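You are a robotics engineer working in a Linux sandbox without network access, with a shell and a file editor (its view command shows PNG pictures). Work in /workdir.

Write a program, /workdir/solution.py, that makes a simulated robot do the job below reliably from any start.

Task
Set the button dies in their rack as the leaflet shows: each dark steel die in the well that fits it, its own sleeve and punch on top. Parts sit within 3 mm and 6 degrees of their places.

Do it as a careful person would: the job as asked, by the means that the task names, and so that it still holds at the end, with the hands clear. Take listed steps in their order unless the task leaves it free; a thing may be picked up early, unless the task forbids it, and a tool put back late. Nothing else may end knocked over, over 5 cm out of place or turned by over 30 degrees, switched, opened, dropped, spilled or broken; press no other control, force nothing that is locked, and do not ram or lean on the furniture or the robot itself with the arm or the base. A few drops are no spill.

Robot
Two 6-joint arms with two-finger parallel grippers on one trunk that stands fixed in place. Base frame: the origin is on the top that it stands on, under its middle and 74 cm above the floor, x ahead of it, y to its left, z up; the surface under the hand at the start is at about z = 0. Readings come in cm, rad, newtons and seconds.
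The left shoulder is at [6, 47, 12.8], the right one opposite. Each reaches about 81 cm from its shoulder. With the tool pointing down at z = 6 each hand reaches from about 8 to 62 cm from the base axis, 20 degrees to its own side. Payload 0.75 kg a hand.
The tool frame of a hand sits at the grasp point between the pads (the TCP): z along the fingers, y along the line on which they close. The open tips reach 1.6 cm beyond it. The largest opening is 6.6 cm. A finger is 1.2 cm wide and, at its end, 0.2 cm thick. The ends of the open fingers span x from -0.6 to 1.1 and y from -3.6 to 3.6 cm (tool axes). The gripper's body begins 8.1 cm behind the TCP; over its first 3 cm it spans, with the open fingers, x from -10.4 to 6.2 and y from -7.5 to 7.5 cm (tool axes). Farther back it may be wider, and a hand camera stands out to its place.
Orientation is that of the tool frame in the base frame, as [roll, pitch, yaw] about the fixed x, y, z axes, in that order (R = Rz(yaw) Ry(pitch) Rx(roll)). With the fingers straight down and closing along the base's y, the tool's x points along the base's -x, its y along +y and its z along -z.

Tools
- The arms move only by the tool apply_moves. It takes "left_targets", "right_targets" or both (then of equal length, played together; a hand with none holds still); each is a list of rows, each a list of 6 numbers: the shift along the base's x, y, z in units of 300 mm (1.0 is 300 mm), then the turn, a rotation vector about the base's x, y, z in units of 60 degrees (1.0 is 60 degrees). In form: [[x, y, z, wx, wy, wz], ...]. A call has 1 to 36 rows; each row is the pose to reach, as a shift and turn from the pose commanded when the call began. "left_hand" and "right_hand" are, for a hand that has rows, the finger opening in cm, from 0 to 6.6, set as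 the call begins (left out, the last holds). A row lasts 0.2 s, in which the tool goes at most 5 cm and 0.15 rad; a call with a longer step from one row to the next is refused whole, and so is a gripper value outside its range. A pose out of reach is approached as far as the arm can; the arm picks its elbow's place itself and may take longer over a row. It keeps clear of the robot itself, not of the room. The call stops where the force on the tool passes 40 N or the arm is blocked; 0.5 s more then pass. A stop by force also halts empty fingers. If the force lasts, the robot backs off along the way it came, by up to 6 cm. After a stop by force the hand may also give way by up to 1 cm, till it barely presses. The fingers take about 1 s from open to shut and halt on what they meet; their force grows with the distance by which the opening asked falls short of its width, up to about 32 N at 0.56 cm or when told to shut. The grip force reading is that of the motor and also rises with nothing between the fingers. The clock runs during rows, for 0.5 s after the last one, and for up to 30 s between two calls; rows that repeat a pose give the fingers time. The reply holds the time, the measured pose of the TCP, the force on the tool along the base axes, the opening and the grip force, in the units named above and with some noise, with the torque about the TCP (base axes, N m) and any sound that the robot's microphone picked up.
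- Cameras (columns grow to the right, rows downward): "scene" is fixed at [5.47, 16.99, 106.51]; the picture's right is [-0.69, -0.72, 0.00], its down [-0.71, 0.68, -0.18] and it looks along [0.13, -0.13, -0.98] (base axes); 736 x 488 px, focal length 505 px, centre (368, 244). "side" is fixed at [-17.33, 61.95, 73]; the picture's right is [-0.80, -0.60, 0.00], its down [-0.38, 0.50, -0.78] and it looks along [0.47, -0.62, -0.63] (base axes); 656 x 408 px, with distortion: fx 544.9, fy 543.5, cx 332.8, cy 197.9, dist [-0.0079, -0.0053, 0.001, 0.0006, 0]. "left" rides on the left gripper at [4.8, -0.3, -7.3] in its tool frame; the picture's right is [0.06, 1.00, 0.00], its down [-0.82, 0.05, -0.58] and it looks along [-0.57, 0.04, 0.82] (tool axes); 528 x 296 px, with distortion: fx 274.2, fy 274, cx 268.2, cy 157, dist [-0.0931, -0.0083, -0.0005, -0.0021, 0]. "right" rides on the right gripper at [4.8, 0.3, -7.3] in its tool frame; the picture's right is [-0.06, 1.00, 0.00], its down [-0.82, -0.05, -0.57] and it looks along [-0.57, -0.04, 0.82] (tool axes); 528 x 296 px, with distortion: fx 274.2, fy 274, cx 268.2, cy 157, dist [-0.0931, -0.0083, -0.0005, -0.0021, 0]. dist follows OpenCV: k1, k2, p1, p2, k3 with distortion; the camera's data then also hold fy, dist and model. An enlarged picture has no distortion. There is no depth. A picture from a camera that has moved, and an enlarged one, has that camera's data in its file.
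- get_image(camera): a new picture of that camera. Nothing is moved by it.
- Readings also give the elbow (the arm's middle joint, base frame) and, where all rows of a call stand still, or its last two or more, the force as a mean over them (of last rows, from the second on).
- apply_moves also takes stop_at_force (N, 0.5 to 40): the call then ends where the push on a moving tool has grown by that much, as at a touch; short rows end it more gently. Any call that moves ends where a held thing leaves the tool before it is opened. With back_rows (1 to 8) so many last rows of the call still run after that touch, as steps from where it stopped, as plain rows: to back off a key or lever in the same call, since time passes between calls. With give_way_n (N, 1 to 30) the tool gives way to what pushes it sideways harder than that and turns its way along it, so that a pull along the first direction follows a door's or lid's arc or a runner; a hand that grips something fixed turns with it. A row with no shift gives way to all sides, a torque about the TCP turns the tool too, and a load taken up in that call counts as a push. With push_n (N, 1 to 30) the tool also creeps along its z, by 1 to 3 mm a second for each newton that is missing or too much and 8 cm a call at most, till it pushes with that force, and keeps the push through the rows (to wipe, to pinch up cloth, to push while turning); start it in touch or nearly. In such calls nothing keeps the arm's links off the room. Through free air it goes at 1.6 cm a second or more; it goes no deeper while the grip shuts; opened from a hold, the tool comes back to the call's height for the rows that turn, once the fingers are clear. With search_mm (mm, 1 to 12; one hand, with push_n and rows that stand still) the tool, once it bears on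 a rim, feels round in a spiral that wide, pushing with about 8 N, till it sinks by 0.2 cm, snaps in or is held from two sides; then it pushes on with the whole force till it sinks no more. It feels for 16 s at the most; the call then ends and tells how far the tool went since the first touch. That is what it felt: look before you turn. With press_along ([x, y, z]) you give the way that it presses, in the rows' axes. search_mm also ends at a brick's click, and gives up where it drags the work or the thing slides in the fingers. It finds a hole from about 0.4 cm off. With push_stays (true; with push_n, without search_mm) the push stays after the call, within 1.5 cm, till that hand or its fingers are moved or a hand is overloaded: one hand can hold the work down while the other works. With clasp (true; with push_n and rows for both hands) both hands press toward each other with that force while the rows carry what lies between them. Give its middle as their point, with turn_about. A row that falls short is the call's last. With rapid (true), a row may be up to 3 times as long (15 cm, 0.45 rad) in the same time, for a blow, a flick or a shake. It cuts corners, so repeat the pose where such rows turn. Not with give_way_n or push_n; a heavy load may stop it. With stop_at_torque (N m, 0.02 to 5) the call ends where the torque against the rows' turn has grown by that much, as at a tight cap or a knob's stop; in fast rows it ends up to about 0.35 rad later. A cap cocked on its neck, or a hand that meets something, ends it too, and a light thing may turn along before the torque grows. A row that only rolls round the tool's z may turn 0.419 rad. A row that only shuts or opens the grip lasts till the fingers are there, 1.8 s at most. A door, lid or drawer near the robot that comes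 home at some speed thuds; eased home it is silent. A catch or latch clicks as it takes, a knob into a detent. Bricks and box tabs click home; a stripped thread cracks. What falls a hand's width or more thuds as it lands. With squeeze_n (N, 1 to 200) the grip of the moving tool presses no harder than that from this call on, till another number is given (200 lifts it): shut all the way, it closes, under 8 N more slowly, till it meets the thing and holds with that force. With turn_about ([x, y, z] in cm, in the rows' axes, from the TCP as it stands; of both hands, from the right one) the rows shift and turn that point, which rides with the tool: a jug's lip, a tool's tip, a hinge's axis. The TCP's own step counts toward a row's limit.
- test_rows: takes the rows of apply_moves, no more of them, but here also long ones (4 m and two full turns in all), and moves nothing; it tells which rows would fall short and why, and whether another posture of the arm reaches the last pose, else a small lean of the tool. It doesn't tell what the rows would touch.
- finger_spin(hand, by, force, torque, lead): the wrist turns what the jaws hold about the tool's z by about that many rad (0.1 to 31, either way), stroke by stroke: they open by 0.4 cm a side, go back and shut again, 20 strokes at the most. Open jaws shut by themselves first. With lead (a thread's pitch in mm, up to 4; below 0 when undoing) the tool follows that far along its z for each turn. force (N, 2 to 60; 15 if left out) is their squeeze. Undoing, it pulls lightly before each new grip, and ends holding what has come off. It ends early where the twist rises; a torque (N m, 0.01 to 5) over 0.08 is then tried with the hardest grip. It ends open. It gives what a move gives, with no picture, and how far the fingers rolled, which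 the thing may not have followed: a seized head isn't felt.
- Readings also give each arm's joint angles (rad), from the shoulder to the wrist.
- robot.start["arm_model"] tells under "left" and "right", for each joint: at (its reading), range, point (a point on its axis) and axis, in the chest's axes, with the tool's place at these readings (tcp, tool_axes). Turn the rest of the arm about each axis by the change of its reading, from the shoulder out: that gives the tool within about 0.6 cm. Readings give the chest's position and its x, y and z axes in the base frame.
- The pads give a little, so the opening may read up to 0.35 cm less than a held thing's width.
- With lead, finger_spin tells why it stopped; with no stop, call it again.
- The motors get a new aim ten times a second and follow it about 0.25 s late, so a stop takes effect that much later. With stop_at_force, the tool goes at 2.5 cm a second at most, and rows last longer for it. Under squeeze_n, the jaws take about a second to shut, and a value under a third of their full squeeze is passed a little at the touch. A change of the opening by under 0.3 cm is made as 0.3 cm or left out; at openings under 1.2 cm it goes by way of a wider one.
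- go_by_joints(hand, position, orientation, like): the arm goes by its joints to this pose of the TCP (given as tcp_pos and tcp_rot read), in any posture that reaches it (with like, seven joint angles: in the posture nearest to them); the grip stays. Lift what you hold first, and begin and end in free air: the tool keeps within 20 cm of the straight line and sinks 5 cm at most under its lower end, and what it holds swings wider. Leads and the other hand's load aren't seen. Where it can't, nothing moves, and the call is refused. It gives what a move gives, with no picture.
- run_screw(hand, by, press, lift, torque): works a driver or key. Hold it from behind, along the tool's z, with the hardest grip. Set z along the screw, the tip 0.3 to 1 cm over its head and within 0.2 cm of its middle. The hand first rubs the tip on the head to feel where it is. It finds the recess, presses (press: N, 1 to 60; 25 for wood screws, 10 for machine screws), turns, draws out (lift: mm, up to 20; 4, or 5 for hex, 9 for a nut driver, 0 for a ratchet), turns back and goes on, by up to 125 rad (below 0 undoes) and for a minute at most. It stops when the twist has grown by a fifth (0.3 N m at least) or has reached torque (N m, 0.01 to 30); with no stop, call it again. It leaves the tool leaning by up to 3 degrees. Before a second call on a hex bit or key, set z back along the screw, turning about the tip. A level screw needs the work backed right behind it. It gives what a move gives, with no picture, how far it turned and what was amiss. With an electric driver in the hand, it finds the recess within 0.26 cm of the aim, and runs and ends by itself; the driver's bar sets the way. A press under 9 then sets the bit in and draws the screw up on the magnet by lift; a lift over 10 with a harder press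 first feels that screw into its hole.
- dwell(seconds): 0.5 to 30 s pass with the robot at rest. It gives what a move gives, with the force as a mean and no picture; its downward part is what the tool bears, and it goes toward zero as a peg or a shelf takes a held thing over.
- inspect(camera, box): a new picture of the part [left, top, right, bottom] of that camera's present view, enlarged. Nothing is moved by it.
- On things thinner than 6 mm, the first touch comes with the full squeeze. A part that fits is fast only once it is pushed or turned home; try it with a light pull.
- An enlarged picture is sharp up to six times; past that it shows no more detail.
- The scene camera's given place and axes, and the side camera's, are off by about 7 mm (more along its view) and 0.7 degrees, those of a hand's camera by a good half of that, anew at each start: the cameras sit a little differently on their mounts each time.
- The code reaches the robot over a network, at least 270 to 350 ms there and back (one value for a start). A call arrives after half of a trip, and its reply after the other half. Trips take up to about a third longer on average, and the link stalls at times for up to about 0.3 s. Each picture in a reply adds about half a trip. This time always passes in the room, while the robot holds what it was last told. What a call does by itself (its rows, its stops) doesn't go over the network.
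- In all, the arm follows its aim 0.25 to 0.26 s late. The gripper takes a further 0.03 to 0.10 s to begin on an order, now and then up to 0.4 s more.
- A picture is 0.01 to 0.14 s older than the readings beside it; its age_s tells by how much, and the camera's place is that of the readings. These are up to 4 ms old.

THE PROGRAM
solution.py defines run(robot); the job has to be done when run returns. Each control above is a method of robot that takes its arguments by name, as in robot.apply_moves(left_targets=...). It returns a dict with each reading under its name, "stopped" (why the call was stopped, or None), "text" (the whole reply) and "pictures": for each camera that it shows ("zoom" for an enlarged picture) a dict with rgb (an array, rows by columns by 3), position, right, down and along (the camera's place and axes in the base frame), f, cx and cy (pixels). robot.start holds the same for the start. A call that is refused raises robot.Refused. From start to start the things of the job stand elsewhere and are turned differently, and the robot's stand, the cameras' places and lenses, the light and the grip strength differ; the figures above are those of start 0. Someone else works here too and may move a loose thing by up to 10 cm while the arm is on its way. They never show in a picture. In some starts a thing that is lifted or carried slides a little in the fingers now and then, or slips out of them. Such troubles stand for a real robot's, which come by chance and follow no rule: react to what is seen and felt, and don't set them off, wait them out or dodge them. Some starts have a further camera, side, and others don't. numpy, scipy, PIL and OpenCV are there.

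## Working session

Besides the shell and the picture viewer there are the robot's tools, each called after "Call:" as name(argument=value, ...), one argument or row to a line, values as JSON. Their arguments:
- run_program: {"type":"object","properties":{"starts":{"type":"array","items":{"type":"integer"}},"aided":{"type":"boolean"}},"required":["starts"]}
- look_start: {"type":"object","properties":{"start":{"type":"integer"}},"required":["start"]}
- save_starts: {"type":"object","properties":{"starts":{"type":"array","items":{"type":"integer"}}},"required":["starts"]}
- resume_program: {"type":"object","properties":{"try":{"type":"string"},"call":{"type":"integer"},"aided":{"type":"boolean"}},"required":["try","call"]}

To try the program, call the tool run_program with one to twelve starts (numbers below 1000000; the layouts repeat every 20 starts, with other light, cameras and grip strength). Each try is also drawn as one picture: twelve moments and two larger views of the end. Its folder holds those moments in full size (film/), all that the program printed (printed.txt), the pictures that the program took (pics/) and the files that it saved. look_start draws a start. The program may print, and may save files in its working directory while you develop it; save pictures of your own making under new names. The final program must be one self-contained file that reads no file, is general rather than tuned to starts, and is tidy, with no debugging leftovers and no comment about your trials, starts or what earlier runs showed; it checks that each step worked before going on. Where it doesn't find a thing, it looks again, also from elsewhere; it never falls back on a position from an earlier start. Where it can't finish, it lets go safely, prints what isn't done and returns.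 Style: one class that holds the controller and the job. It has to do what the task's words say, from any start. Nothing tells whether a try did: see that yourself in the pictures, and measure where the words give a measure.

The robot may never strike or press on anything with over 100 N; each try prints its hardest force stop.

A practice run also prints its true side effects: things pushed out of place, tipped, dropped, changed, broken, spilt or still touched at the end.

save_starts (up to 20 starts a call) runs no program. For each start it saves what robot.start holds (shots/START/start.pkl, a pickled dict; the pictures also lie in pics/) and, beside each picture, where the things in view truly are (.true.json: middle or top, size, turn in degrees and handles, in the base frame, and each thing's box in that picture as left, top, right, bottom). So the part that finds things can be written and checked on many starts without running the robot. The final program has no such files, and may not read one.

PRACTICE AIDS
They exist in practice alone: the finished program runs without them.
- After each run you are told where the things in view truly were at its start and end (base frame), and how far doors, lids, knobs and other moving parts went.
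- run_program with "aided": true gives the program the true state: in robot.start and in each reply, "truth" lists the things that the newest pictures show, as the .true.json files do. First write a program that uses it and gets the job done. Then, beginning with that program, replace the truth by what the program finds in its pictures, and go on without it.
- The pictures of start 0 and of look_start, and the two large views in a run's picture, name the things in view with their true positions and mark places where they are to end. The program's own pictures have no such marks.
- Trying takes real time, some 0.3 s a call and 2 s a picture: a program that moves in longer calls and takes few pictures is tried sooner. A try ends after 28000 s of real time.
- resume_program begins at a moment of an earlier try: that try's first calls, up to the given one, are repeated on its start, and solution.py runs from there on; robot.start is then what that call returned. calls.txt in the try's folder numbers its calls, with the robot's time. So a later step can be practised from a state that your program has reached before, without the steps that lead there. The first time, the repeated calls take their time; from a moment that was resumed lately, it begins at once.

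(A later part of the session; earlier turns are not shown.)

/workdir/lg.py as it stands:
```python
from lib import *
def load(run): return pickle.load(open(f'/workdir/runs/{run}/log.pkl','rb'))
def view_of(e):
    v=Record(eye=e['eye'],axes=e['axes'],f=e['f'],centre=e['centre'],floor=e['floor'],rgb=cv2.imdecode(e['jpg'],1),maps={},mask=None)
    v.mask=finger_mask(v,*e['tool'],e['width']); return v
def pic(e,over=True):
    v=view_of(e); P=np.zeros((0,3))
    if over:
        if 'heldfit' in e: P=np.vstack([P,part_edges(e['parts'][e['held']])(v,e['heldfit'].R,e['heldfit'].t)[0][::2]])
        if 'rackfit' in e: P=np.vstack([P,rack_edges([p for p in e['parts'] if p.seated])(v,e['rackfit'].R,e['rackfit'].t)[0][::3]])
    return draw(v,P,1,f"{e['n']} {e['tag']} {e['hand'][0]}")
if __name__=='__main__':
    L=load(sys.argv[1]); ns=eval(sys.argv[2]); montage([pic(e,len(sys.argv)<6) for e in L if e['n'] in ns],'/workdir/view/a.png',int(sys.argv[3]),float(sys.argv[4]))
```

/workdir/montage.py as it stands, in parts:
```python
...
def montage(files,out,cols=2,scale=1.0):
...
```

Call:
run_program(
  starts=[113,114,115,116,117,118,119,121,123,126,128,130],
  aided=true,
)

```text
start 113: the program ran to its end; ended at 1248 s after 630 calls; force stops 0; side effects: none; picture: runs/018_start113/film.png
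truly, at the start (base frame, cm): tiny button die middle [46.1, -4.7, 2.9], turned -85.0 degrees; tiny die sleeve middle [45.6, 3.2, 2.4], turned 14.0 degrees; tiny die punch middle [46.0, -27.2, 2.6], turned -167.0 degrees; small button die middle [41.0, -33.2, 2.9], turned 176.0 degrees; small die sleeve middle [25.7, -3.4, 2.4], turned -65.0 degrees; small die punch middle [48.9, -12.7, 1.3], turned 78.0 degrees; medium button die middle [27.6, 32.4, 1.8], turned 1.0 degrees; medium die sleeve middle [31.9, -41.0, 2.4], turned 12.0 degrees; medium die punch middle [27.4, 4.1, 2.6], turned 170.0 degrees; large button die middle [45.6, 11.1, 2.9], turned -68.0 degrees; large die sleeve middle [27.4, -34.5, 2.4], turned 66.0 degrees; large die punch middle [47.1, 28.2, 2.6], turned 121.0 degrees; giant button die middle [29.5, -26.4, 2.9], turned 8.0 degrees; giant die sleeve middle [28.6, 21.0, 2.4], turned 151.0 degrees; giant die punch middle [43.0, -40.0, 2.6], turned -90.0 degrees; die rack middle [35.0, -7.0, 2.3], turned -90.0 degrees
truly, at the end (base frame, cm): tiny button die middle [35.6, 4.4, 3.9], turned -70.0 degrees; tiny die sleeve middle [35.6, 4.4, 5.8], turned -17.0 degrees; tiny die punch middle [35.6, 4.4, 7.1], turned -92.0 degrees; small button die middle [35.6, -0.2, 3.9], turned -126.0 degrees; small die sleeve middle [35.6, -0.2, 5.8], turned -36.0 degrees; small die punch middle [35.6, -0.2, 7.1], turned 19.0 degrees; medium button die middle [35.7, -5.4, 3.9], turned 48.0 degrees; medium die sleeve middle [35.6, -5.4, 5.8], turned 163.0 degrees; medium die punch middle [35.6, -5.5, 7.1], turned -116.0 degrees; large button die middle [35.6, -11.1, 3.9], turned -26.0 degrees; large die sleeve middle [35.6, -11.1, 5.8], turned 125.0 degrees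; large die punch middle [35.6, -11.2, 7.1], turned 121.0 degrees; giant button die middle [35.6, -17.2, 3.9], turned 87.0 degrees; giant die sleeve middle [35.6, -17.2, 5.8], turned 179.0 degrees; giant die punch middle [35.6, -17.2, 7.1], turned -15.0 degrees; small t-shirt middle [38.8, -55.0, 3.2], its own corners (two of the hem, then the upper outer ends) [[29.0, -57.9, 0.6], [37.9, -59.2, 0.2], [45.9, -62.3, 0.3], [35.3, -45.6, 0.1]], the middle of its top edge [48.7, -51.5, 1.0], 23% lying open
53 s: the fingers don't show plainly
59 s: the fingers don't show plainly
66 s: the fingers don't show plainly
72 s: the fingers don't show plainly
79 s: the fingers don't show plainly
85 s: the fingers don't show plainly
91 s: the fingers don't show plainly
98 s: the fingers don't show plainly
104 s: the fingers don't show plainly
111 s: the fingers don't show plainly
148 s: it caught on the rim
185 s: it slipped out of the fingers
193 s: it isn't where it was
283 s: it caught on the rim
303 s: it caught on the rim
372 s: it slipped out of the fingers
379 s: it isn't where it was
552 s: it slipped out of the fingers
561 s: no hand can get at it
757 s: it isn't where it was
All dies, sleeves and punches are in the rack.
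calls 630 looks 150 real 1809 cpu 214

start 114: the program ran to its end; ended at 1097 s after 510 calls; force stops 0; side effects: none; picture: runs/018_start114/film.png
truly, at the start (base frame, cm): tiny button die middle [38.3, 22.8, 2.9], turned 56.0 degrees; tiny die sleeve middle [44.8, -9.9, 2.4], turned 86.0 degrees; tiny die punch middle [43.0, -16.4, 2.6], turned -90.0 degrees; small button die middle [39.9, -22.7, 2.9], turned 77.0 degrees; small die sleeve middle [29.1, 29.1, 2.4], turned 82.0 degrees; small die punch middle [44.3, -5.0, 2.6], turned -90.0 degrees; medium button die middle [25.7, 14.7, 2.9], turned 103.0 degrees; medium die sleeve middle [40.2, -30.3, 2.4], turned 170.0 degrees; medium die punch middle [43.6, 19.5, 2.6], turned 159.0 degrees; large button die middle [46.5, 6.4, 2.9], turned -146.0 degrees; large die sleeve middle [46.4, -30.9, 2.4], turned 61.0 degrees; large die punch middle [31.9, 40.6, 1.8], turned 179.0 degrees; giant button die middle [35.0, -16.4, 2.9], turned -90.0 degrees; giant die sleeve middle [42.0, 40.1, 2.0], turned -31.0 degrees; giant die punch middle [28.5, -26.5, 2.6], turned -154.0 degrees; die rack middle [35.0, 3.0, 2.3], turned -90.0 degrees
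truly, at the end (base frame, cm): tiny button die middle [35.6, 14.3, 3.9], turned -41.0 degrees; tiny die sleeve middle [35.6, 14.3, 5.8], turned 55.0 degrees; tiny die punch middle [35.6, 14.4, 7.1], turned -91.0 degrees; small button die middle [35.6, 9.7, 3.9], turned 138.0 degrees; small die sleeve middle [35.6, 9.7, 5.8], turned 37.0 degrees; small die punch middle [35.6, 9.7, 7.1], turned 59.0 degrees; medium button die middle [35.6, 4.5, 3.9], turned 57.0 degrees; medium die sleeve middle [35.6, 4.5, 5.8], turned -14.0 degrees; medium die punch middle [35.5, 4.5, 7.1], turned 129.0 degrees; large button die middle [35.6, -1.0, 3.9], turned -41.0 degrees; large die sleeve middle [35.6, -1.0, 5.8], turned 134.0 degrees; large die punch middle [35.6, -1.0, 7.1], turned 20.0 degrees; giant button die middle [35.6, -7.2, 3.9], turned -47.0 degrees; giant die sleeve middle [35.6, -7.1, 5.8], turned -66.0 degrees; giant die punch middle [35.5, -7.1, 7.1], turned -96.0 degrees; small t-shirt middle [38.8, -45.0, 3.2], its own corners (two of the hem, then the upper outer ends) [[29.0, -47.9, 0.6], [37.9, -49.2, 0.2], [45.9, -52.3, 0.3], [35.3, -35.6, 0.1]], the middle of its top edge [48.7, -41.5, 1.0], 23% lying open
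87 s: it slipped out of the fingers
300 s: it slipped out of the fingers
418 s: it slipped out of the fingers
All dies, sleeves and punches are in the rack.
calls 510 looks 110 real 1665 cpu 196

start 115: the program ran to its end; ended at 1830 s after 788 calls; force stops 0; side effects: none; picture: runs/018_start115/film.png
truly, at the start (base frame, cm): tiny button die middle [47.0, 13.9, 2.9], turned 29.0 degrees; tiny die sleeve middle [46.7, 8.2, 2.4], turned 97.0 degrees; tiny die punch middle [46.0, -4.5, 2.6], turned -50.0 degrees; small button die middle [43.6, -14.4, 2.9], turned -36.0 degrees; small die sleeve middle [30.5, 40.0, 2.4], turned -177.0 degrees; small die punch middle [43.2, 3.2, 2.6], turned -89.0 degrees; medium button die middle [25.5, 37.6, 2.9], turned -14.0 degrees; medium die sleeve middle [38.9, -24.2, 2.4], turned -54.0 degrees; medium die punch middle [27.2, 8.1, 2.6], turned -169.0 degrees; large button die middle [27.7, 29.6, 2.9], turned -105.0 degrees; large die sleeve middle [26.2, -22.4, 2.4], turned 33.0 degrees; large die punch middle [46.8, 30.9, 2.6], turned -106.0 degrees; giant button die middle [28.1, -13.6, 2.9], turned 121.0 degrees; giant die sleeve middle [38.3, 34.1, 2.4], turned -12.0 degrees; giant die punch middle [50.1, -25.2, 2.0], turned -94.0 degrees; die rack middle [35.0, 8.0, 2.3], turned -90.0 degrees
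truly, at the end (base frame, cm): tiny button die middle [35.6, 19.5, 3.9], turned 8.0 degrees; tiny die sleeve middle [35.6, 19.4, 5.8], turned 82.0 degrees; tiny die punch middle [35.6, 19.4, 7.1], turned -65.0 degrees; small button die middle [35.6, 14.7, 3.9], turned -51.0 degrees; small die sleeve middle [35.6, 14.7, 5.8], turned 108.0 degrees; small die punch middle [35.6, 14.7, 7.1], turned 16.0 degrees; medium button die middle [35.7, 9.6, 3.9], turned -104.0 degrees; medium die sleeve middle [35.6, 9.6, 5.8], turned 80.0 degrees; medium die punch middle [35.6, 9.6, 7.1], turned 116.0 degrees; large button die middle [35.4, -11.7, 2.9], turned 8.0 degrees; large die sleeve middle [26.2, -22.4, 2.4], turned 33.0 degrees; large die punch middle [46.8, 30.9, 2.6], turned -106.0 degrees; giant button die middle [35.7, -2.1, 3.9], turned 152.0 degrees; giant die sleeve middle [35.7, -2.1, 5.8], turned -93.0 degrees; giant die punch middle [50.0, -25.3, 2.0], turned -94.0 degrees; small t-shirt middle [38.8, -40.0, 3.2], its own corners (two of the hem, then the upper outer ends) [[29.0, -42.9, 0.6], [37.9, -44.2, 0.2], [45.9, -47.3, 0.3], [35.3, -30.6, 0.1]], the middle of its top edge [48.7, -36.5, 1.0], 23% lying open
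83 s: it slipped out of the fingers
196 s: it slipped out of the fingers
361 s: it isn't where it was
459 s: it isn't where it was
571 s: it isn't where it was
663 s: it isn't where it was
769 s: it isn't where it was
859 s: no hand can get at it
898 s: it caught on the rim
1034 s: it slipped out of the fingers
1305 s: it doesn't come into line with its seat
1374 s: it caught on the rim
1389 s: it caught on the rim
1406 s: it caught on the rim
1446 s: it caught on the rim
1459 s: it caught on the rim
1477 s: it caught on the rim
1503 s: it doesn't come into line with its seat
1545 s: it caught on the rim
1560 s: it caught on the rim
1576 s: it caught on the rim
1609 s: it caught on the rim
1623 s: it caught on the rim
1654 s: the fingers didn't close on it
Not in the rack: large die, large sleeve, large punch, giant punch
calls 788 looks 184 real 2648 cpu 436

start 116: the program ran to its end; ended at 1177 s after 575 calls; force stops 0; side effects: none; picture: runs/018_start116/film.png
truly, at the start (base frame, cm): tiny button die middle [26.5, 18.4, 2.9], turned 64.0 degrees; tiny die sleeve middle [27.2, 5.5, 2.4], turned -16.0 degrees; tiny die punch middle [42.6, -15.7, 2.6], turned 167.0 degrees; small button die middle [43.0, -28.2, 2.9], turned -90.0 degrees; small die sleeve middle [34.5, 22.8, 2.4], turned 122.0 degrees; small die punch middle [44.0, 17.8, 2.6], turned 73.0 degrees; medium button die middle [25.5, 24.1, 2.9], turned -93.0 degrees; medium die sleeve middle [34.4, -30.5, 2.4], turned 135.0 degrees; medium die punch middle [43.1, 9.5, 2.6], turned -14.0 degrees; large button die middle [44.3, -2.0, 2.9], turned -90.0 degrees; large die sleeve middle [25.7, -26.2, 2.4], turned -79.0 degrees; large die punch middle [50.5, 34.1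, 1.8], turned -33.0 degrees; giant button die middle [35.0, -21.4, 2.9], turned -90.0 degrees; giant die sleeve middle [31.1, 30.4, 2.4], turned 156.0 degrees; giant die punch middle [46.8, -34.2, 2.6], turned -141.0 degrees; die rack middle [35.0, -2.0, 2.3], turned -90.0 degrees
truly, at the end (base frame, cm): tiny button die middle [35.6, 9.4, 3.9], turned -85.0 degrees; tiny die sleeve middle [35.6, 9.3, 5.8], turned -105.0 degrees; tiny die punch middle [35.5, 9.3, 7.1], turned -176.0 degrees; small button die middle [35.7, 4.7, 3.9], turned -112.0 degrees; small die sleeve middle [35.6, 4.7, 5.8], turned 76.0 degrees; small die punch middle [35.6, 4.7, 7.1], turned 45.0 degrees; medium button die middle [35.6, -0.4, 3.9], turned -136.0 degrees; medium die sleeve middle [35.6, -0.4, 5.8], turned -165.0 degrees; medium die punch middle [35.6, -0.4, 7.1], turned -73.0 degrees; large button die middle [35.6, -6.0, 3.9], turned -43.0 degrees; large die sleeve middle [35.6, -6.0, 5.8], turned -34.0 degrees; large die punch middle [35.6, -6.0, 7.1], turned -9.0 degrees; giant button die middle [35.6, -12.2, 3.9], turned -60.0 degrees; giant die sleeve middle [35.6, -12.2, 5.8], turned -141.0 degrees; giant die punch middle [35.5, -12.2, 7.1], turned -66.0 degrees; small t-shirt middle [38.8, -50.0, 3.2], its own corners (two of the hem, then the upper outer ends) [[29.0, -52.9, 0.6], [37.9, -54.2, 0.2], [45.9, -57.3, 0.3], [35.3, -40.6, 0.1]], the middle of its top edge [48.7, -46.5, 1.0], 23% lying open
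92 s: it caught on the rim
104 s: it slipped out of the fingers
193 s: it slipped out of the fingers
318 s: it caught on the rim
467 s: it caught on the rim
489 s: it caught on the rim
501 s: it slipped out of the fingers
All dies, sleeves and punches are in the rack.
calls 575 looks 127 real 1783 cpu 185

start 117: the program ran to its end; ended at 1086 s after 533 calls; force stops 0; side effects: none; picture: runs/018_start117/film.png
truly, at the start (base frame, cm): tiny button die middle [40.6, 7.0, 2.9], turned -53.0 degrees; tiny die sleeve middle [22.8, -10.2, 2.4], turned -161.0 degrees; tiny die punch middle [22.2, -21.1, 2.6], turned -93.0 degrees; small button die middle [22.0, -26.1, 2.9], turned 117.0 degrees; small die sleeve middle [25.3, 31.0, 2.4], turned 127.0 degrees; small die punch middle [40.3, 0.0, 2.6], turned -120.0 degrees; medium button die middle [38.9, 33.2, 2.9], turned -38.0 degrees; medium die sleeve middle [20.1, -32.4, 2.4], turned 166.0 degrees; medium die punch middle [38.0, 17.4, 2.6], turned -90.0 degrees; large button die middle [21.2, -1.5, 2.9], turned -142.0 degrees; large die sleeve middle [38.7, -27.3, 2.4], turned 3.0 degrees; large die punch middle [23.5, 20.5, 2.6], turned 42.0 degrees; giant button die middle [30.0, -21.4, 2.9], turned -90.0 degrees; giant die sleeve middle [32.5, 32.2, 2.4], turned -5.0 degrees; giant die punch middle [38.0, -35.0, 2.6], turned -90.0 degrees; die rack middle [30.0, -2.0, 2.3], turned -90.0 degrees
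truly, at the end (base frame, cm): tiny button die middle [30.6, 9.3, 3.9], turned 55.0 degrees; tiny die sleeve middle [30.6, 9.3, 5.8], turned -56.0 degrees; tiny die punch middle [30.6, 9.3, 7.1], turned -108.0 degrees; small button die middle [30.6, 4.8, 3.9], turned 113.0 degrees; small die sleeve middle [30.5, 4.7, 5.8], turned 80.0 degrees; small die punch middle [30.5, 4.8, 7.1], turned 60.0 degrees; medium button die middle [30.6, -0.3, 3.9], turned -122.0 degrees; medium die sleeve middle [30.6, -0.3, 5.8], turned -149.0 degrees; medium die punch middle [30.5, -0.3, 7.1], turned -135.0 degrees; large button die middle [30.5, -6.0, 3.9], turned -82.0 degrees; large die sleeve middle [30.5, -6.0, 5.8], turned 64.0 degrees; large die punch middle [30.5, -6.0, 7.1], turned 12.0 degrees; giant button die middle [30.6, -12.2, 3.9], turned -61.0 degrees; giant die sleeve middle [30.6, -12.2, 5.8], turned 54.0 degrees; giant die punch middle [30.5, -12.2, 7.1], turned -15.0 degrees; small t-shirt middle [33.8, -50.0, 3.2], its own corners (two of the hem, then the upper outer ends) [[24.0, -52.9, 0.6], [32.9, -54.2, 0.2], [40.9, -57.2, 0.3], [30.3, -40.6, 0.1]], the middle of its top edge [43.7, -46.5, 1.0], 23% lying open
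82 s: it slipped out of the fingers
122 s: it slipped out of the fingers
257 s: it slipped out of the fingers
464 s: it caught on the rim
469 s: it doesn't come into line with its seat
All dies, sleeves and punches are in the rack.
calls 533 looks 114 real 1474 cpu 112

start 118: the program ran to its end; ended at 1647 s after 980 calls; force stops 0; side effects: none; picture: runs/018_start118/film.png
truly, at the start (base frame, cm): tiny button die middle [41.8, 17.5, 2.9], turned -74.0 degrees; tiny die sleeve middle [37.5, -0.9, 2.4], turned -68.0 degrees; tiny die punch middle [38.1, -7.2, 2.6], turned 107.0 degrees; small button die middle [38.4, -26.7, 2.9], turned 86.0 degrees; small die sleeve middle [20.2, 9.9, 2.4], turned -86.0 degrees; small die punch middle [33.5, -21.8, 2.6], turned -33.0 degrees; medium button die middle [40.5, 23.7, 2.9], turned 165.0 degrees; medium die sleeve middle [21.3, -32.9, 2.4], turned 107.0 degrees; medium die punch middle [21.4, 19.7, 2.6], turned 141.0 degrees; large button die middle [38.9, 11.2, 2.9], turned -90.0 degrees; large die sleeve middle [21.0, -23.6, 2.4], turned 128.0 degrees; large die punch middle [36.9, 33.4, 2.6], turned -157.0 degrees; giant button die middle [21.4, 2.9, 2.9], turned -76.0 degrees; giant die sleeve middle [20.3, 29.1, 2.4], turned -76.0 degrees; giant die punch middle [30.3, -34.9, 2.6], turned -70.0 degrees; die rack middle [30.0, -2.0, 2.3], turned -90.0 degrees
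truly, at the end (base frame, cm): tiny button die middle [30.6, 9.4, 3.9], turned -79.0 degrees; tiny die sleeve middle [37.5, -0.9, 2.4], turned -68.0 degrees; tiny die punch middle [38.1, -7.2, 2.6], turned 107.0 degrees; small button die middle [38.4, -26.7, 2.9], turned 86.0 degrees; small die sleeve middle [20.2, 9.9, 2.4], turned -86.0 degrees; small die punch middle [33.5, -21.8, 2.6], turned -33.0 degrees; medium button die middle [30.6, -0.4, 3.9], turned 105.0 degrees; medium die sleeve middle [30.5, -0.4, 5.8], turned 167.0 degrees; medium die punch middle [30.5, -0.4, 7.1], turned 112.0 degrees; large button die middle [30.6, -6.0, 3.9], turned -45.0 degrees; large die sleeve middle [30.6, -6.1, 5.8], turned 15.0 degrees; large die punch middle [30.6, -6.1, 7.1], turned 129.0 degrees; giant button die middle [21.4, 2.9, 2.9], turned -76.0 degrees; giant die sleeve middle [20.3, 29.1, 2.4], turned -76.0 degrees; giant die punch middle [30.3, -34.9, 2.6], turned -70.0 degrees; small t-shirt middle [33.8, -50.0, 3.2], its own corners (two of the hem, then the upper outer ends) [[24.0, -52.9, 0.6], [32.9, -54.2, 0.2], [40.9, -57.2, 0.3], [30.3, -40.6, 0.1]], the middle of its top edge [43.7, -46.5, 1.0], 23% lying open
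84 s: it caught on the rim
97 s: it slipped out of the fingers
127 s: the rack isn't where it was
154 s: the rack isn't where it was
181 s: the rack isn't where it was
208 s: the rack isn't where it was
235 s: the rack isn't where it was
262 s: the rack isn't where it was
289 s: the rack isn't where it was
316 s: the rack isn't where it was
344 s: the rack isn't where it was
371 s: the rack isn't where it was
398 s: the rack isn't where it was
425 s: the rack isn't where it was
452 s: the rack isn't where it was
480 s: the rack isn't where it was
507 s: the rack isn't where it was
534 s: the rack isn't where it was
561 s: the rack isn't where it was
588 s: the rack isn't where it was
615 s: the rack isn't where it was
642 s: the rack isn't where it was
669 s: the rack isn't where it was
696 s: the rack isn't where it was
723 s: the rack isn't where it was
749 s: the rack isn't where it was
772 s: the rack isn't where it was
800 s: the rack isn't where it was
827 s: the rack isn't where it was
854 s: the rack isn't where it was
880 s: the rack isn't where it was
907 s: the rack isn't where it was
934 s: the rack isn't where it was
957 s: the rack isn't where it was
984 s: the rack isn't where it was
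1010 s: the rack isn't where it was
1050 s: it caught on the rim
1067 s: it caught on the rim
1101 s: the rack isn't where it was
1128 s: the rack isn't where it was
1155 s: the rack isn't where it was
1179 s: the rack isn't where it was
1206 s: the rack isn't where it was
1232 s: the rack isn't where it was
1259 s: the rack isn't where it was
1407 s: it slipped out of the fingers
Not in the rack: tiny die, small die, giant die, tiny sleeve, small sleeve, giant sleeve, tiny punch, small punch, giant punch
calls 980 looks 183 real 2380 cpu 302

start 119: the program ran to its end; ended at 1071 s after 531 calls; force stops 0; side effects: none; picture: runs/018_start119/film.png
truly, at the start (base frame, cm): tiny button die middle [35.0, 22.4, 2.9], turned -90.0 degrees; tiny die sleeve middle [26.7, -6.5, 2.4], turned -36.0 degrees; tiny die punch middle [45.2, -4.1, 2.6], turned -93.0 degrees; small button die middle [29.1, -28.5, 2.9], turned 97.0 degrees; small die sleeve middle [41.3, 42.2, 1.5], turned -6.0 degrees; small die punch middle [27.4, 5.1, 2.6], turned -152.0 degrees; medium button die middle [28.9, 25.8, 2.9], turned 40.0 degrees; medium die sleeve middle [45.0, -19.3, 2.4], turned 56.0 degrees; medium die punch middle [43.7, 20.8, 2.6], turned 175.0 degrees; large button die middle [44.1, 11.6, 2.9], turned 80.0 degrees; large die sleeve middle [36.2, -26.3, 2.4], turned 35.0 degrees; large die punch middle [28.4, 37.4, 2.6], turned -145.0 degrees; giant button die middle [33.7, -18.6, 2.9], turned 31.0 degrees; giant die sleeve middle [47.0, 31.1, 2.4], turned 119.0 degrees; giant die punch middle [25.8, -22.0, 2.6], turned 45.0 degrees; die rack middle [35.0, 3.0, 2.3], turned -90.0 degrees
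truly, at the end (base frame, cm): tiny button die middle [35.6, 14.3, 3.9], turned -135.0 degrees; tiny die sleeve middle [35.6, 14.3, 5.8], turned 83.0 degrees; tiny die punch middle [35.5, 14.3, 7.1], turned -123.0 degrees; small button die middle [35.6, 9.7, 3.9], turned 96.0 degrees; small die sleeve middle [35.5, 9.7, 5.8], turned -151.0 degrees; small die punch middle [35.5, 9.7, 7.1], turned -107.0 degrees; medium button die middle [35.5, 4.6, 3.9], turned -6.0 degrees; medium die sleeve middle [35.5, 4.5, 5.8], turned 131.0 degrees; medium die punch middle [35.5, 4.5, 7.1], turned 95.0 degrees; large button die middle [35.5, -1.1, 3.9], turned -10.0 degrees; large die sleeve middle [35.5, -1.0, 5.8], turned 95.0 degrees; large die punch middle [35.5, -1.0, 7.1], turned 141.0 degrees; giant button die middle [35.5, -7.2, 3.9], turned 78.0 degrees; giant die sleeve middle [35.5, -7.2, 5.8], turned 110.0 degrees; giant die punch middle [35.5, -7.2, 7.1], turned -175.0 degrees; small t-shirt middle [38.8, -45.0, 3.2], its own corners (two of the hem, then the upper outer ends) [[29.0, -47.9, 0.6], [37.9, -49.2, 0.2], [45.9, -52.3, 0.3], [35.3, -35.6, 0.1]], the middle of its top edge [48.7, -41.5, 1.0], 23% lying open
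638 s: it slipped out of the fingers
710 s: it slipped out of the fingers
904 s: it slipped out of the fingers
936 s: no hand can get at it
All dies, sleeves and punches are in the rack.
calls 531 looks 112 real 1519 cpu 128

start 121: the program ran to its end; ended at 980 s after 484 calls; force stops 0; side effects: none; picture: runs/018_start121/film.png
truly, at the start (base frame, cm): tiny button die middle [22.8, 15.5, 2.9], turned 86.0 degrees; tiny die sleeve middle [21.8, 11.1, 2.4], turned -168.0 degrees; tiny die punch middle [23.1, 1.6, 2.6], turned 106.0 degrees; small button die middle [45.0, -29.8, 1.6], turned 92.0 degrees; small die sleeve middle [26.5, 27.2, 2.4], turned -178.0 degrees; small die punch middle [38.1, -22.3, 2.6], turned 159.0 degrees; medium button die middle [20.6, 23.6, 2.9], turned 5.0 degrees; medium die sleeve middle [32.0, -36.1, 2.4], turned -176.0 degrees; medium die punch middle [31.0, 15.5, 2.6], turned 97.0 degrees; large button die middle [40.4, 1.5, 2.9], turned 178.0 degrees; large die sleeve middle [31.5, -28.5, 2.4], turned -107.0 degrees; large die punch middle [37.6, 32.7, 2.6], turned -164.0 degrees; giant button die middle [21.0, -19.4, 2.9], turned -152.0 degrees; giant die sleeve middle [29.4, 33.2, 2.4], turned 107.0 degrees; giant die punch middle [40.7, -36.0, 2.6], turned 88.0 degrees; die rack middle [30.0, -2.0, 2.3], turned -90.0 degrees
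truly, at the end (base frame, cm): tiny button die middle [30.6, 9.3, 3.9], turned 69.0 degrees; tiny die sleeve middle [30.6, 9.3, 5.8], turned -44.0 degrees; tiny die punch middle [30.6, 9.3, 7.1], turned 15.0 degrees; small button die middle [30.7, 4.7, 3.9], turned 125.0 degrees; small die sleeve middle [30.7, 4.7, 5.8], turned 135.0 degrees; small die punch middle [30.7, 4.7, 7.1], turned -157.0 degrees; medium button die middle [30.6, -0.4, 3.9], turned -22.0 degrees; medium die sleeve middle [30.6, -0.4, 5.8], turned 17.0 degrees; medium die punch middle [30.6, -0.5, 7.1], turned 97.0 degrees; large button die middle [30.6, -6.1, 3.9], turned 133.0 degrees; large die sleeve middle [30.6, -6.1, 5.8], turned -63.0 degrees; large die punch middle [30.6, -6.1, 7.1], turned 135.0 degrees; giant button die middle [30.6, -12.2, 3.9], turned -123.0 degrees; giant die sleeve middle [30.5, -12.2, 5.8], turned 121.0 degrees; giant die punch middle [30.6, -12.2, 7.1], turned 147.0 degrees; small t-shirt middle [33.8, -50.0, 3.2], its own corners (two of the hem, then the upper outer ends) [[24.0, -52.9, 0.6], [32.9, -54.2, 0.2], [40.9, -57.2, 0.3], [30.3, -40.6, 0.1]], the middle of its top edge [43.7, -46.5, 1.0], 23% lying open
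115 s: it slipped out of the fingers
326 s: it caught on the rim
525 s: it slipped out of the fingers
614 s: it slipped out of the fingers
All dies, sleeves and punches are in the rack.
calls 484 looks 102 real 1409 cpu 118

start 123: the program ran to its end; ended at 1156 s after 561 calls; force stops 0; side effects: none; picture: runs/018_start123/film.png
truly, at the start (base frame, cm): tiny button die middle [24.2, 18.3, 2.9], turned 73.0 degrees; tiny die sleeve middle [36.0, 9.4, 2.4], turned -139.0 degrees; tiny die punch middle [33.8, -15.1, 2.6], turned 77.0 degrees; small button die middle [40.6, -15.9, 1.9], turned -28.0 degrees; small die sleeve middle [15.1, 16.6, 2.4], turned 4.0 degrees; small die punch middle [34.3, -10.0, 2.6], turned -90.0 degrees; medium button die middle [21.9, 30.9, 2.9], turned -9.0 degrees; medium die sleeve middle [22.3, -34.6, 2.4], turned 84.0 degrees; medium die punch middle [30.8, 16.2, 2.6], turned -166.0 degrees; large button die middle [37.1, 0.6, 2.9], turned -16.0 degrees; large die sleeve middle [22.8, -28.7, 2.4], turned 14.0 degrees; large die punch middle [15.9, 26.4, 2.6], turned 88.0 degrees; giant button die middle [19.8, -20.7, 2.9], turned -96.0 degrees; giant die sleeve middle [32.3, 28.1, 2.4], turned -18.0 degrees; giant die punch middle [15.7, -31.5, 2.6], turned 77.0 degrees; die rack middle [25.0, -2.0, 2.3], turned -90.0 degrees
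truly, at the end (base frame, cm): tiny button die middle [25.6, 9.4, 3.9], turned 42.0 degrees; tiny die sleeve middle [25.6, 9.4, 5.8], turned -154.0 degrees; tiny die punch middle [25.5, 9.4, 7.1], turned 77.0 degrees; small button die middle [25.5, 4.8, 3.9], turned 68.0 degrees; small die sleeve middle [25.5, 4.8, 5.8], turned -10.0 degrees; small die punch middle [25.5, 4.8, 7.1], turned -44.0 degrees; medium button die middle [25.7, -0.4, 3.9], turned -52.0 degrees; medium die sleeve middle [25.6, -0.4, 5.8], turned 45.0 degrees; medium die punch middle [25.6, -0.3, 7.1], turned 180.0 degrees; large button die middle [25.6, -6.0, 3.9], turned 98.0 degrees; large die sleeve middle [25.6, -6.0, 5.8], turned 59.0 degrees; large die punch middle [25.6, -6.0, 7.1], turned 59.0 degrees; giant button die middle [25.6, -12.2, 3.9], turned -66.0 degrees; giant die sleeve middle [25.6, -12.2, 5.8], turned 44.0 degrees; giant die punch middle [25.6, -12.2, 7.1], turned 123.0 degrees; small t-shirt middle [28.8, -50.0, 3.2], its own corners (two of the hem, then the upper outer ends) [[19.0, -52.9, 0.6], [27.9, -54.2, 0.2], [35.9, -57.2, 0.3], [25.3, -40.6, 0.1]], the middle of its top edge [38.7, -46.5, 1.0], 23% lying open
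128 s: it slipped out of the fingers
297 s: it slipped out of the fingers
538 s: it slipped out of the fingers
619 s: it slipped out of the fingers
All dies, sleeves and punches are in the rack.
calls 561 looks 123 real 1704 cpu 145

start 126: the program ran to its end; ended at 1349 s after 647 calls; force stops 0; side effects: none; picture: runs/018_start126/film.png
truly, at the start (base frame, cm): tiny button die middle [44.7, -2.8, 1.3], turned -90.0 degrees; tiny die sleeve middle [22.4, -13.0, 2.4], turned 120.0 degrees; tiny die punch middle [37.9, 16.1, 2.6], turned -137.0 degrees; small button die middle [45.3, -9.1, 1.9], turned 86.0 degrees; small die sleeve middle [43.8, 14.3, 1.8], turned 102.0 degrees; small die punch middle [37.4, -7.0, 2.6], turned 6.0 degrees; medium button die middle [29.5, 33.6, 2.9], turned -176.0 degrees; medium die sleeve middle [26.9, -30.0, 2.4], turned -172.0 degrees; medium die punch middle [22.3, 11.0, 2.6], turned -112.0 degrees; large button die middle [35.2, 24.9, 2.9], turned 109.0 degrees; large die sleeve middle [30.2, -20.7, 2.4], turned 127.0 degrees; large die punch middle [27.1, 26.1, 2.6], turned 23.0 degrees; giant button die middle [41.3, -16.0, 2.9], turned -140.0 degrees; giant die sleeve middle [20.7, 19.9, 2.4], turned -97.0 degrees; giant die punch middle [39.0, -27.1, 2.6], turned -88.0 degrees; die rack middle [30.0, 3.0, 2.3], turned -90.0 degrees
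truly, at the end (base frame, cm): tiny button die middle [30.6, 14.4, 3.9], turned 76.0 degrees; tiny die sleeve middle [30.5, 14.3, 5.8], turned 135.0 degrees; tiny die punch middle [30.5, 14.3, 7.1], turned 164.0 degrees; small button die middle [30.5, 9.7, 3.9], turned 130.0 degrees; small die sleeve middle [30.5, 9.7, 5.8], turned 0.0 degrees; small die punch middle [30.5, 9.7, 7.1], turned 66.0 degrees; medium button die middle [30.6, 4.6, 3.9], turned 13.0 degrees; medium die sleeve middle [30.6, 4.7, 5.8], turned -37.0 degrees; medium die punch middle [30.5, 4.7, 7.1], turned 173.0 degrees; large button die middle [30.6, -1.0, 3.9], turned 57.0 degrees; large die sleeve middle [30.6, -1.0, 5.8], turned 170.0 degrees; large die punch middle [30.6, -1.1, 7.1], turned -23.0 degrees; giant button die middle [30.6, -7.2, 3.9], turned -126.0 degrees; giant die sleeve middle [30.6, -7.1, 5.8], turned -128.0 degrees; giant die punch middle [30.5, -7.1, 7.1], turned -28.0 degrees; small t-shirt middle [33.8, -45.0, 3.2], its own corners (two of the hem, then the upper outer ends) [[24.0, -47.9, 0.6], [32.9, -49.2, 0.2], [40.9, -52.2, 0.3], [30.3, -35.6, 0.1]], the middle of its top edge [43.7, -41.5, 1.0], 23% lying open
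186 s: it slipped out of the fingers
305 s: it slipped out of the fingers
437 s: it caught on the rim
488 s: it slipped out of the fingers
771 s: it caught on the rim
All dies, sleeves and punches are in the rack.
calls 647 looks 141 real 1952 cpu 172

start 128: the program ran to its end; ended at 1089 s after 532 calls; force stops 0; side effects: none; picture: runs/018_start128/film.png
truly, at the start (base frame, cm): tiny button die middle [21.5, 12.1, 2.9], turned -52.0 degrees; tiny die sleeve middle [41.6, 18.6, 2.4], turned 65.0 degrees; tiny die punch middle [41.1, -7.1, 2.6], turned 29.0 degrees; small button die middle [20.8, -15.2, 2.9], turned 17.0 degrees; small die sleeve middle [23.1, 46.8, 1.5], turned -5.0 degrees; small die punch middle [44.2, 9.1, 1.3], turned -93.0 degrees; medium button die middle [20.8, 18.6, 2.9], turned -139.0 degrees; medium die sleeve middle [32.7, -24.8, 2.4], turned -90.0 degrees; medium die punch middle [41.0, 28.7, 2.6], turned 75.0 degrees; large button die middle [38.9, 5.7, 2.9], turned 180.0 degrees; large die sleeve middle [28.2, -18.2, 2.4], turned 170.0 degrees; large die punch middle [30.7, 35.9, 2.6], turned 160.0 degrees; giant button die middle [30.0, -11.4, 2.9], turned -90.0 degrees; giant die sleeve middle [20.3, 28.3, 2.4], turned -169.0 degrees; giant die punch middle [41.3, -17.3, 2.6], turned 137.0 degrees; die rack middle [30.0, 8.0, 2.3], turned -90.0 degrees
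truly, at the end (base frame, cm): tiny button die middle [30.6, 19.4, 3.9], turned -111.0 degrees; tiny die sleeve middle [30.6, 19.4, 5.8], turned 65.0 degrees; tiny die punch middle [30.5, 19.4, 7.1], turned 30.0 degrees; small button die middle [30.7, 14.7, 3.9], turned 20.0 degrees; small die sleeve middle [30.6, 14.7, 5.8], turned -135.0 degrees; small die punch middle [30.6, 14.7, 7.1], turned -112.0 degrees; medium button die middle [30.7, 9.5, 3.9], turned -169.0 degrees; medium die sleeve middle [30.6, 9.5, 5.8], turned 59.0 degrees; medium die punch middle [30.6, 9.5, 7.1], turned 15.0 degrees; large button die middle [30.6, 4.0, 3.9], turned 90.0 degrees; large die sleeve middle [30.6, 4.0, 5.8], turned -167.0 degrees; large die punch middle [30.5, 4.0, 7.1], turned 98.0 degrees; giant button die middle [30.6, -2.2, 3.9], turned -60.0 degrees; giant die sleeve middle [30.6, -2.2, 5.8], turned 164.0 degrees; giant die punch middle [30.6, -2.2, 7.1], turned 136.0 degrees; small t-shirt middle [33.8, -40.0, 3.2], its own corners (two of the hem, then the upper outer ends) [[24.0, -42.9, 0.6], [32.9, -44.2, 0.2], [40.9, -47.2, 0.3], [30.3, -30.6, 0.1]], the middle of its top edge [43.7, -36.5, 1.0], 23% lying open
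166 s: it caught on the rim
178 s: it caught on the rim
191 s: it slipped out of the fingers
378 s: it caught on the rim
584 s: it slipped out of the fingers
743 s: it slipped out of the fingers
All dies, sleeves and punches are in the rack.
calls 532 looks 118 real 1559 cpu 128

start 130: the program ran to its end; ended at 1006 s after 504 calls; force stops 0; side effects: none; picture: runs/018_start130/film.png
truly, at the start (base frame, cm): tiny button die middle [24.1, 18.2, 2.9], turned 91.0 degrees; tiny die sleeve middle [41.6, 15.1, 2.4], turned 170.0 degrees; tiny die punch middle [40.7, -8.4, 2.6], turned -162.0 degrees; small button die middle [38.0, -28.2, 2.9], turned -90.0 degrees; small die sleeve middle [23.9, 24.6, 2.4], turned -39.0 degrees; small die punch middle [39.1, -13.2, 2.6], turned -169.0 degrees; medium button die middle [36.2, 31.8, 2.9], turned 14.0 degrees; medium die sleeve middle [23.3, -33.4, 2.4], turned -19.0 degrees; medium die punch middle [34.5, 17.9, 2.6], turned 82.0 degrees; large button die middle [41.9, -21.7, 2.9], turned 118.0 degrees; large die sleeve middle [30.0, -28.2, 2.4], turned -90.0 degrees; large die punch middle [21.0, 31.0, 2.6], turned 50.0 degrees; giant button die middle [30.0, -21.4, 2.9], turned -90.0 degrees; giant die sleeve middle [20.5, 0.9, 2.4], turned -79.0 degrees; giant die punch middle [29.2, -36.0, 2.6], turned -87.0 degrees; die rack middle [30.0, -2.0, 2.3], turned -90.0 degrees
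truly, at the end (base frame, cm): tiny button die middle [30.6, 9.4, 3.9], turned 61.0 degrees; tiny die sleeve middle [30.6, 9.4, 5.8], turned 169.0 degrees; tiny die punch middle [30.5, 9.3, 7.1], turned -162.0 degrees; small button die middle [30.6, 4.7, 3.9], turned 9.0 degrees; small die sleeve middle [30.6, 4.8, 5.8], turned -83.0 degrees; small die punch middle [30.6, 4.8, 7.1], turned -110.0 degrees; medium button die middle [30.6, -0.4, 3.9], turned -45.0 degrees; medium die sleeve middle [30.6, -0.4, 5.8], turned -47.0 degrees; medium die punch middle [30.6, -0.4, 7.1], turned 38.0 degrees; large button die middle [30.6, -6.0, 3.9], turned 135.0 degrees; large die sleeve middle [30.6, -6.0, 5.8], turned -31.0 degrees; large die punch middle [30.6, -6.0, 7.1], turned -55.0 degrees; giant button die middle [30.6, -12.2, 3.9], turned -60.0 degrees; giant die sleeve middle [30.6, -12.3, 5.8], turned -17.0 degrees; giant die punch middle [30.6, -12.3, 7.1], turned 79.0 degrees; small t-shirt middle [33.8, -50.0, 3.2], its own corners (two of the hem, then the upper outer ends) [[24.0, -52.9, 0.6], [32.9, -54.2, 0.2], [40.9, -57.2, 0.3], [30.3, -40.6, 0.1]], the middle of its top edge [43.7, -46.5, 1.0], 23% lying open
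121 s: it caught on the rim
139 s: it caught on the rim
236 s: it slipped out of the fingers
317 s: it slipped out of the fingers
508 s: it slipped out of the fingers
758 s: it caught on the rim
All dies, sleeves and punches are in the rack.
calls 504 looks 117 real 1553 cpu 170
```

```bash
cd /workdir; sed -n 1,200p runs/018_start118/trace.txt | grep -v "^.\{12\}    run" | sed -n 1,48p | cut -c1-210
```

```text
   0    0.0 STEP tiny die 1 None None true[41.8 17.5  2.9]/0 real 0
  11    8.3   survey True [31.05 -2.07  3.4 ] missing ['large sleeve'] seated 0
  11    8.3 STEP tiny die 2 [42.78 17.52  2.82] 0 true[41.8 17.5  2.9]/0 real 271
  12   49.1   travel l [31.05  6.93 13.4 ] err [-0.57  0.2   0.6 ] tilt 0
  13   51.0   fingers 2.0 1.98 0.1 [30.48  7.09 14.03]
  15   54.2   fingers 6.6 6.57 0.0 [30.43  7.08 14.05]
  18   55.7   correct l s0.83 [-1.27 -0.17  0.33] [-1.03  1.17  0.29] [-0.1   0.11  0.07 -1.42  0.01 -0.1 ] [ 0.68 -0.33]
  20   60.2   correct l s0.79 [-0.    0.03 -0.17] [ 0.07 -0.12  0.03] [-0.11  0.04 -0.01 -1.31  0.15 -0.14] [ 0.73 -0.33]
  21   63.8   travel l [42.87 17.18  7.87] err [ 0.28 -0.11  0.24] tilt 0
  25   68.7   fingers 0.0 2.5 27.0 [42.59 17.46  3.72]
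  26   70.3 STEP tiny die 3 [42.78 17.52  2.82] 0 true[41.5 17.3  6.6]/1 real 319
  27   73.0   travel l [31.6   9.22  8.04] err [-0.01  0.05  0.  ] tilt 0
  28   73.0   off [0.01 0.06 2.23] tilt 0.7 rack s0.88 held s0.85 [ 0.14 -0.01  0.77] sl0.2 true[30.6  9.4  7.2]/1
  28   73.0   correct l s0.88 [-0.    0.02  0.  ] [-0.07  0.29  0.01] [-0.12  0.04 -0.01 -1.4   0.12 -0.14] [ 0.68 -0.36]
  33   81.6   off [0.03 0.02 0.39] tilt 0.3 rack s0.89 held s0.88 [0.13 0.   0.77] sl0.2 true[30.6  9.3  5.4]/0
  34   83.7   sink 1.29 [ 0.02 -0.01  0.68] [-3.4, 5.1, 17.2]
  35   83.7   off [ 0.04 -0.01 -0.2 ] tilt 1.5 rack s0.88 held s0.89 [ 0.16 -0.    0.77] sl1.4 true[30.6  9.4  4.8]/2
  35   83.7   !! RuntimeError('it caught on the rim') true[30.6  9.4  4.8]/2
  36   85.7 STEP tiny die 4 [31.64  9.38  4.84] 2 true[30.8  9.2  7.2]/2 real 340
  37   87.3   INJECT tiny die [ 0.65 11.28  4.73]
  38   89.6   fingers 3.3 3.3 0.0 [31.66  9.18  8.12]
  42   96.6   !! RuntimeError('it slipped out of the fingers') true[30.4  9.3  4.1]/12
  42   96.6 STEP tiny die 5 None None true[30.4  9.3  4.1]/12 real 350
  44  105.5   travel l [22 61 27] err [ 0.26  0.63 -0.19] tilt 0
  53  105.5   survey True [31.06 -2.08  3.4 ] missing [] seated 0
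  53  105.5 STEP tiny die 6 [50.74 -2.86  2.79] 0 true[30.4  9.3  4.1]/12 real 378
  54  121.2   travel r [ 31.06 -11.08  13.4 ] err [-0.33 -0.14  0.3 ] tilt 0
  55  123.0   fingers 2.0 2.03 0.0 [ 30.73 -11.21  13.72]
  57  125.3   fingers 6.6 6.55 0.0 [ 30.74 -11.2   13.72]
  60  126.9   !! RuntimeError("the rack isn't where it was") true[30.4  9.3  4.1]/12
  60  126.9 STEP tiny die 7 [50.74 -2.86  2.79] 0 true[30.4  9.3  4.1]/12 real 394
  61  133.4   travel r [ 22 -61  27] err [ 0.41 -0.34  0.2 ] tilt 0
  70  133.4   survey True [31.06 -2.08  3.4 ] missing [] seated 0
  70  133.4 STEP tiny die 8 [50.76 -2.85  2.77] 0 true[30.4  9.3  4.1]/12 real 414
  71  147.9   travel r [ 31.06 -11.08  13.4 ] err [-0.22  0.14 -0.05] tilt 0
  72  149.7   fingers 2.0 2.02 0.1 [ 30.84 -10.86  13.38]
  74  152.0   fingers 6.6 6.6 0.1 [ 30.85 -10.84  13.38]
  77  153.7   !! RuntimeError("the rack isn't where it was") true[30.4  9.3  4.1]/12
  77  153.7 STEP tiny die 9 [50.76 -2.85  2.77] 0 true[30.4  9.3  4.1]/12 real 432
  78  160.2   travel r [ 22 -61  27] err [ 0.5  -0.31 -0.01] tilt 0
  87  160.2   survey True [31.06 -2.08  3.4 ] missing [] seated 0
  87  160.2 STEP tiny die 10 [50.18 -9.77  2.83] 0 true[30.4  9.3  4.1]/12 real 466
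  88  175.2   travel r [ 31.06 -11.08  13.4 ] err [-0.15 -0.17  0.1 ] tilt 0
  89  177.1   fingers 2.0 2.03 0.1 [ 30.87 -11.2   13.51]
  91  179.3   fingers 6.6 6.58 0.1 [ 30.9  -11.18  13.51]
  94  180.9   !! RuntimeError("the rack isn't where it was") true[30.4  9.3  4.1]/12
  94  180.9 STEP tiny die 11 [50.18 -9.77  2.83] 0 true[30.4  9.3  4.1]/12 real 482
  95  187.4   travel r [ 22 -61  27] err [ 0.38 -0.26  0.23] tilt 0
```

```bash
cd /workdir; python3 - <<'EOF'
from lg import *
L=load('018_start118'); print([(e['n'],e['tag'][:6]) for e in L[:24]])
ims=[pic(e) for e in L if e['tag']=='measure_arm'][:12]
L=load('018_start113'); ims+=[pic(e) for e in L if e['tag']=='measure_arm'][:4]
montage(ims,'view/a.png',4,.55)
EOF
```

```text
[(14, 'measur'), (16, 'measur'), (18, 'measur'), (20, 'measur'), (22, 'take'), (28, 'sight_'), (33, 'sight_'), (35, 'sight_'), (56, 'measur'), (58, 'measur'), (60, 'measur'), (73, 'measur'), (75, 'measur'), (77, 'measur'), (90, 'measur'), (92, 'measur'), (94, 'measur'), (107, 'measur'), (109, 'measur'), (111, 'measur'), (124, 'measur'), (126, 'measur'), (128, 'measur'), (141, 'measur')]
```

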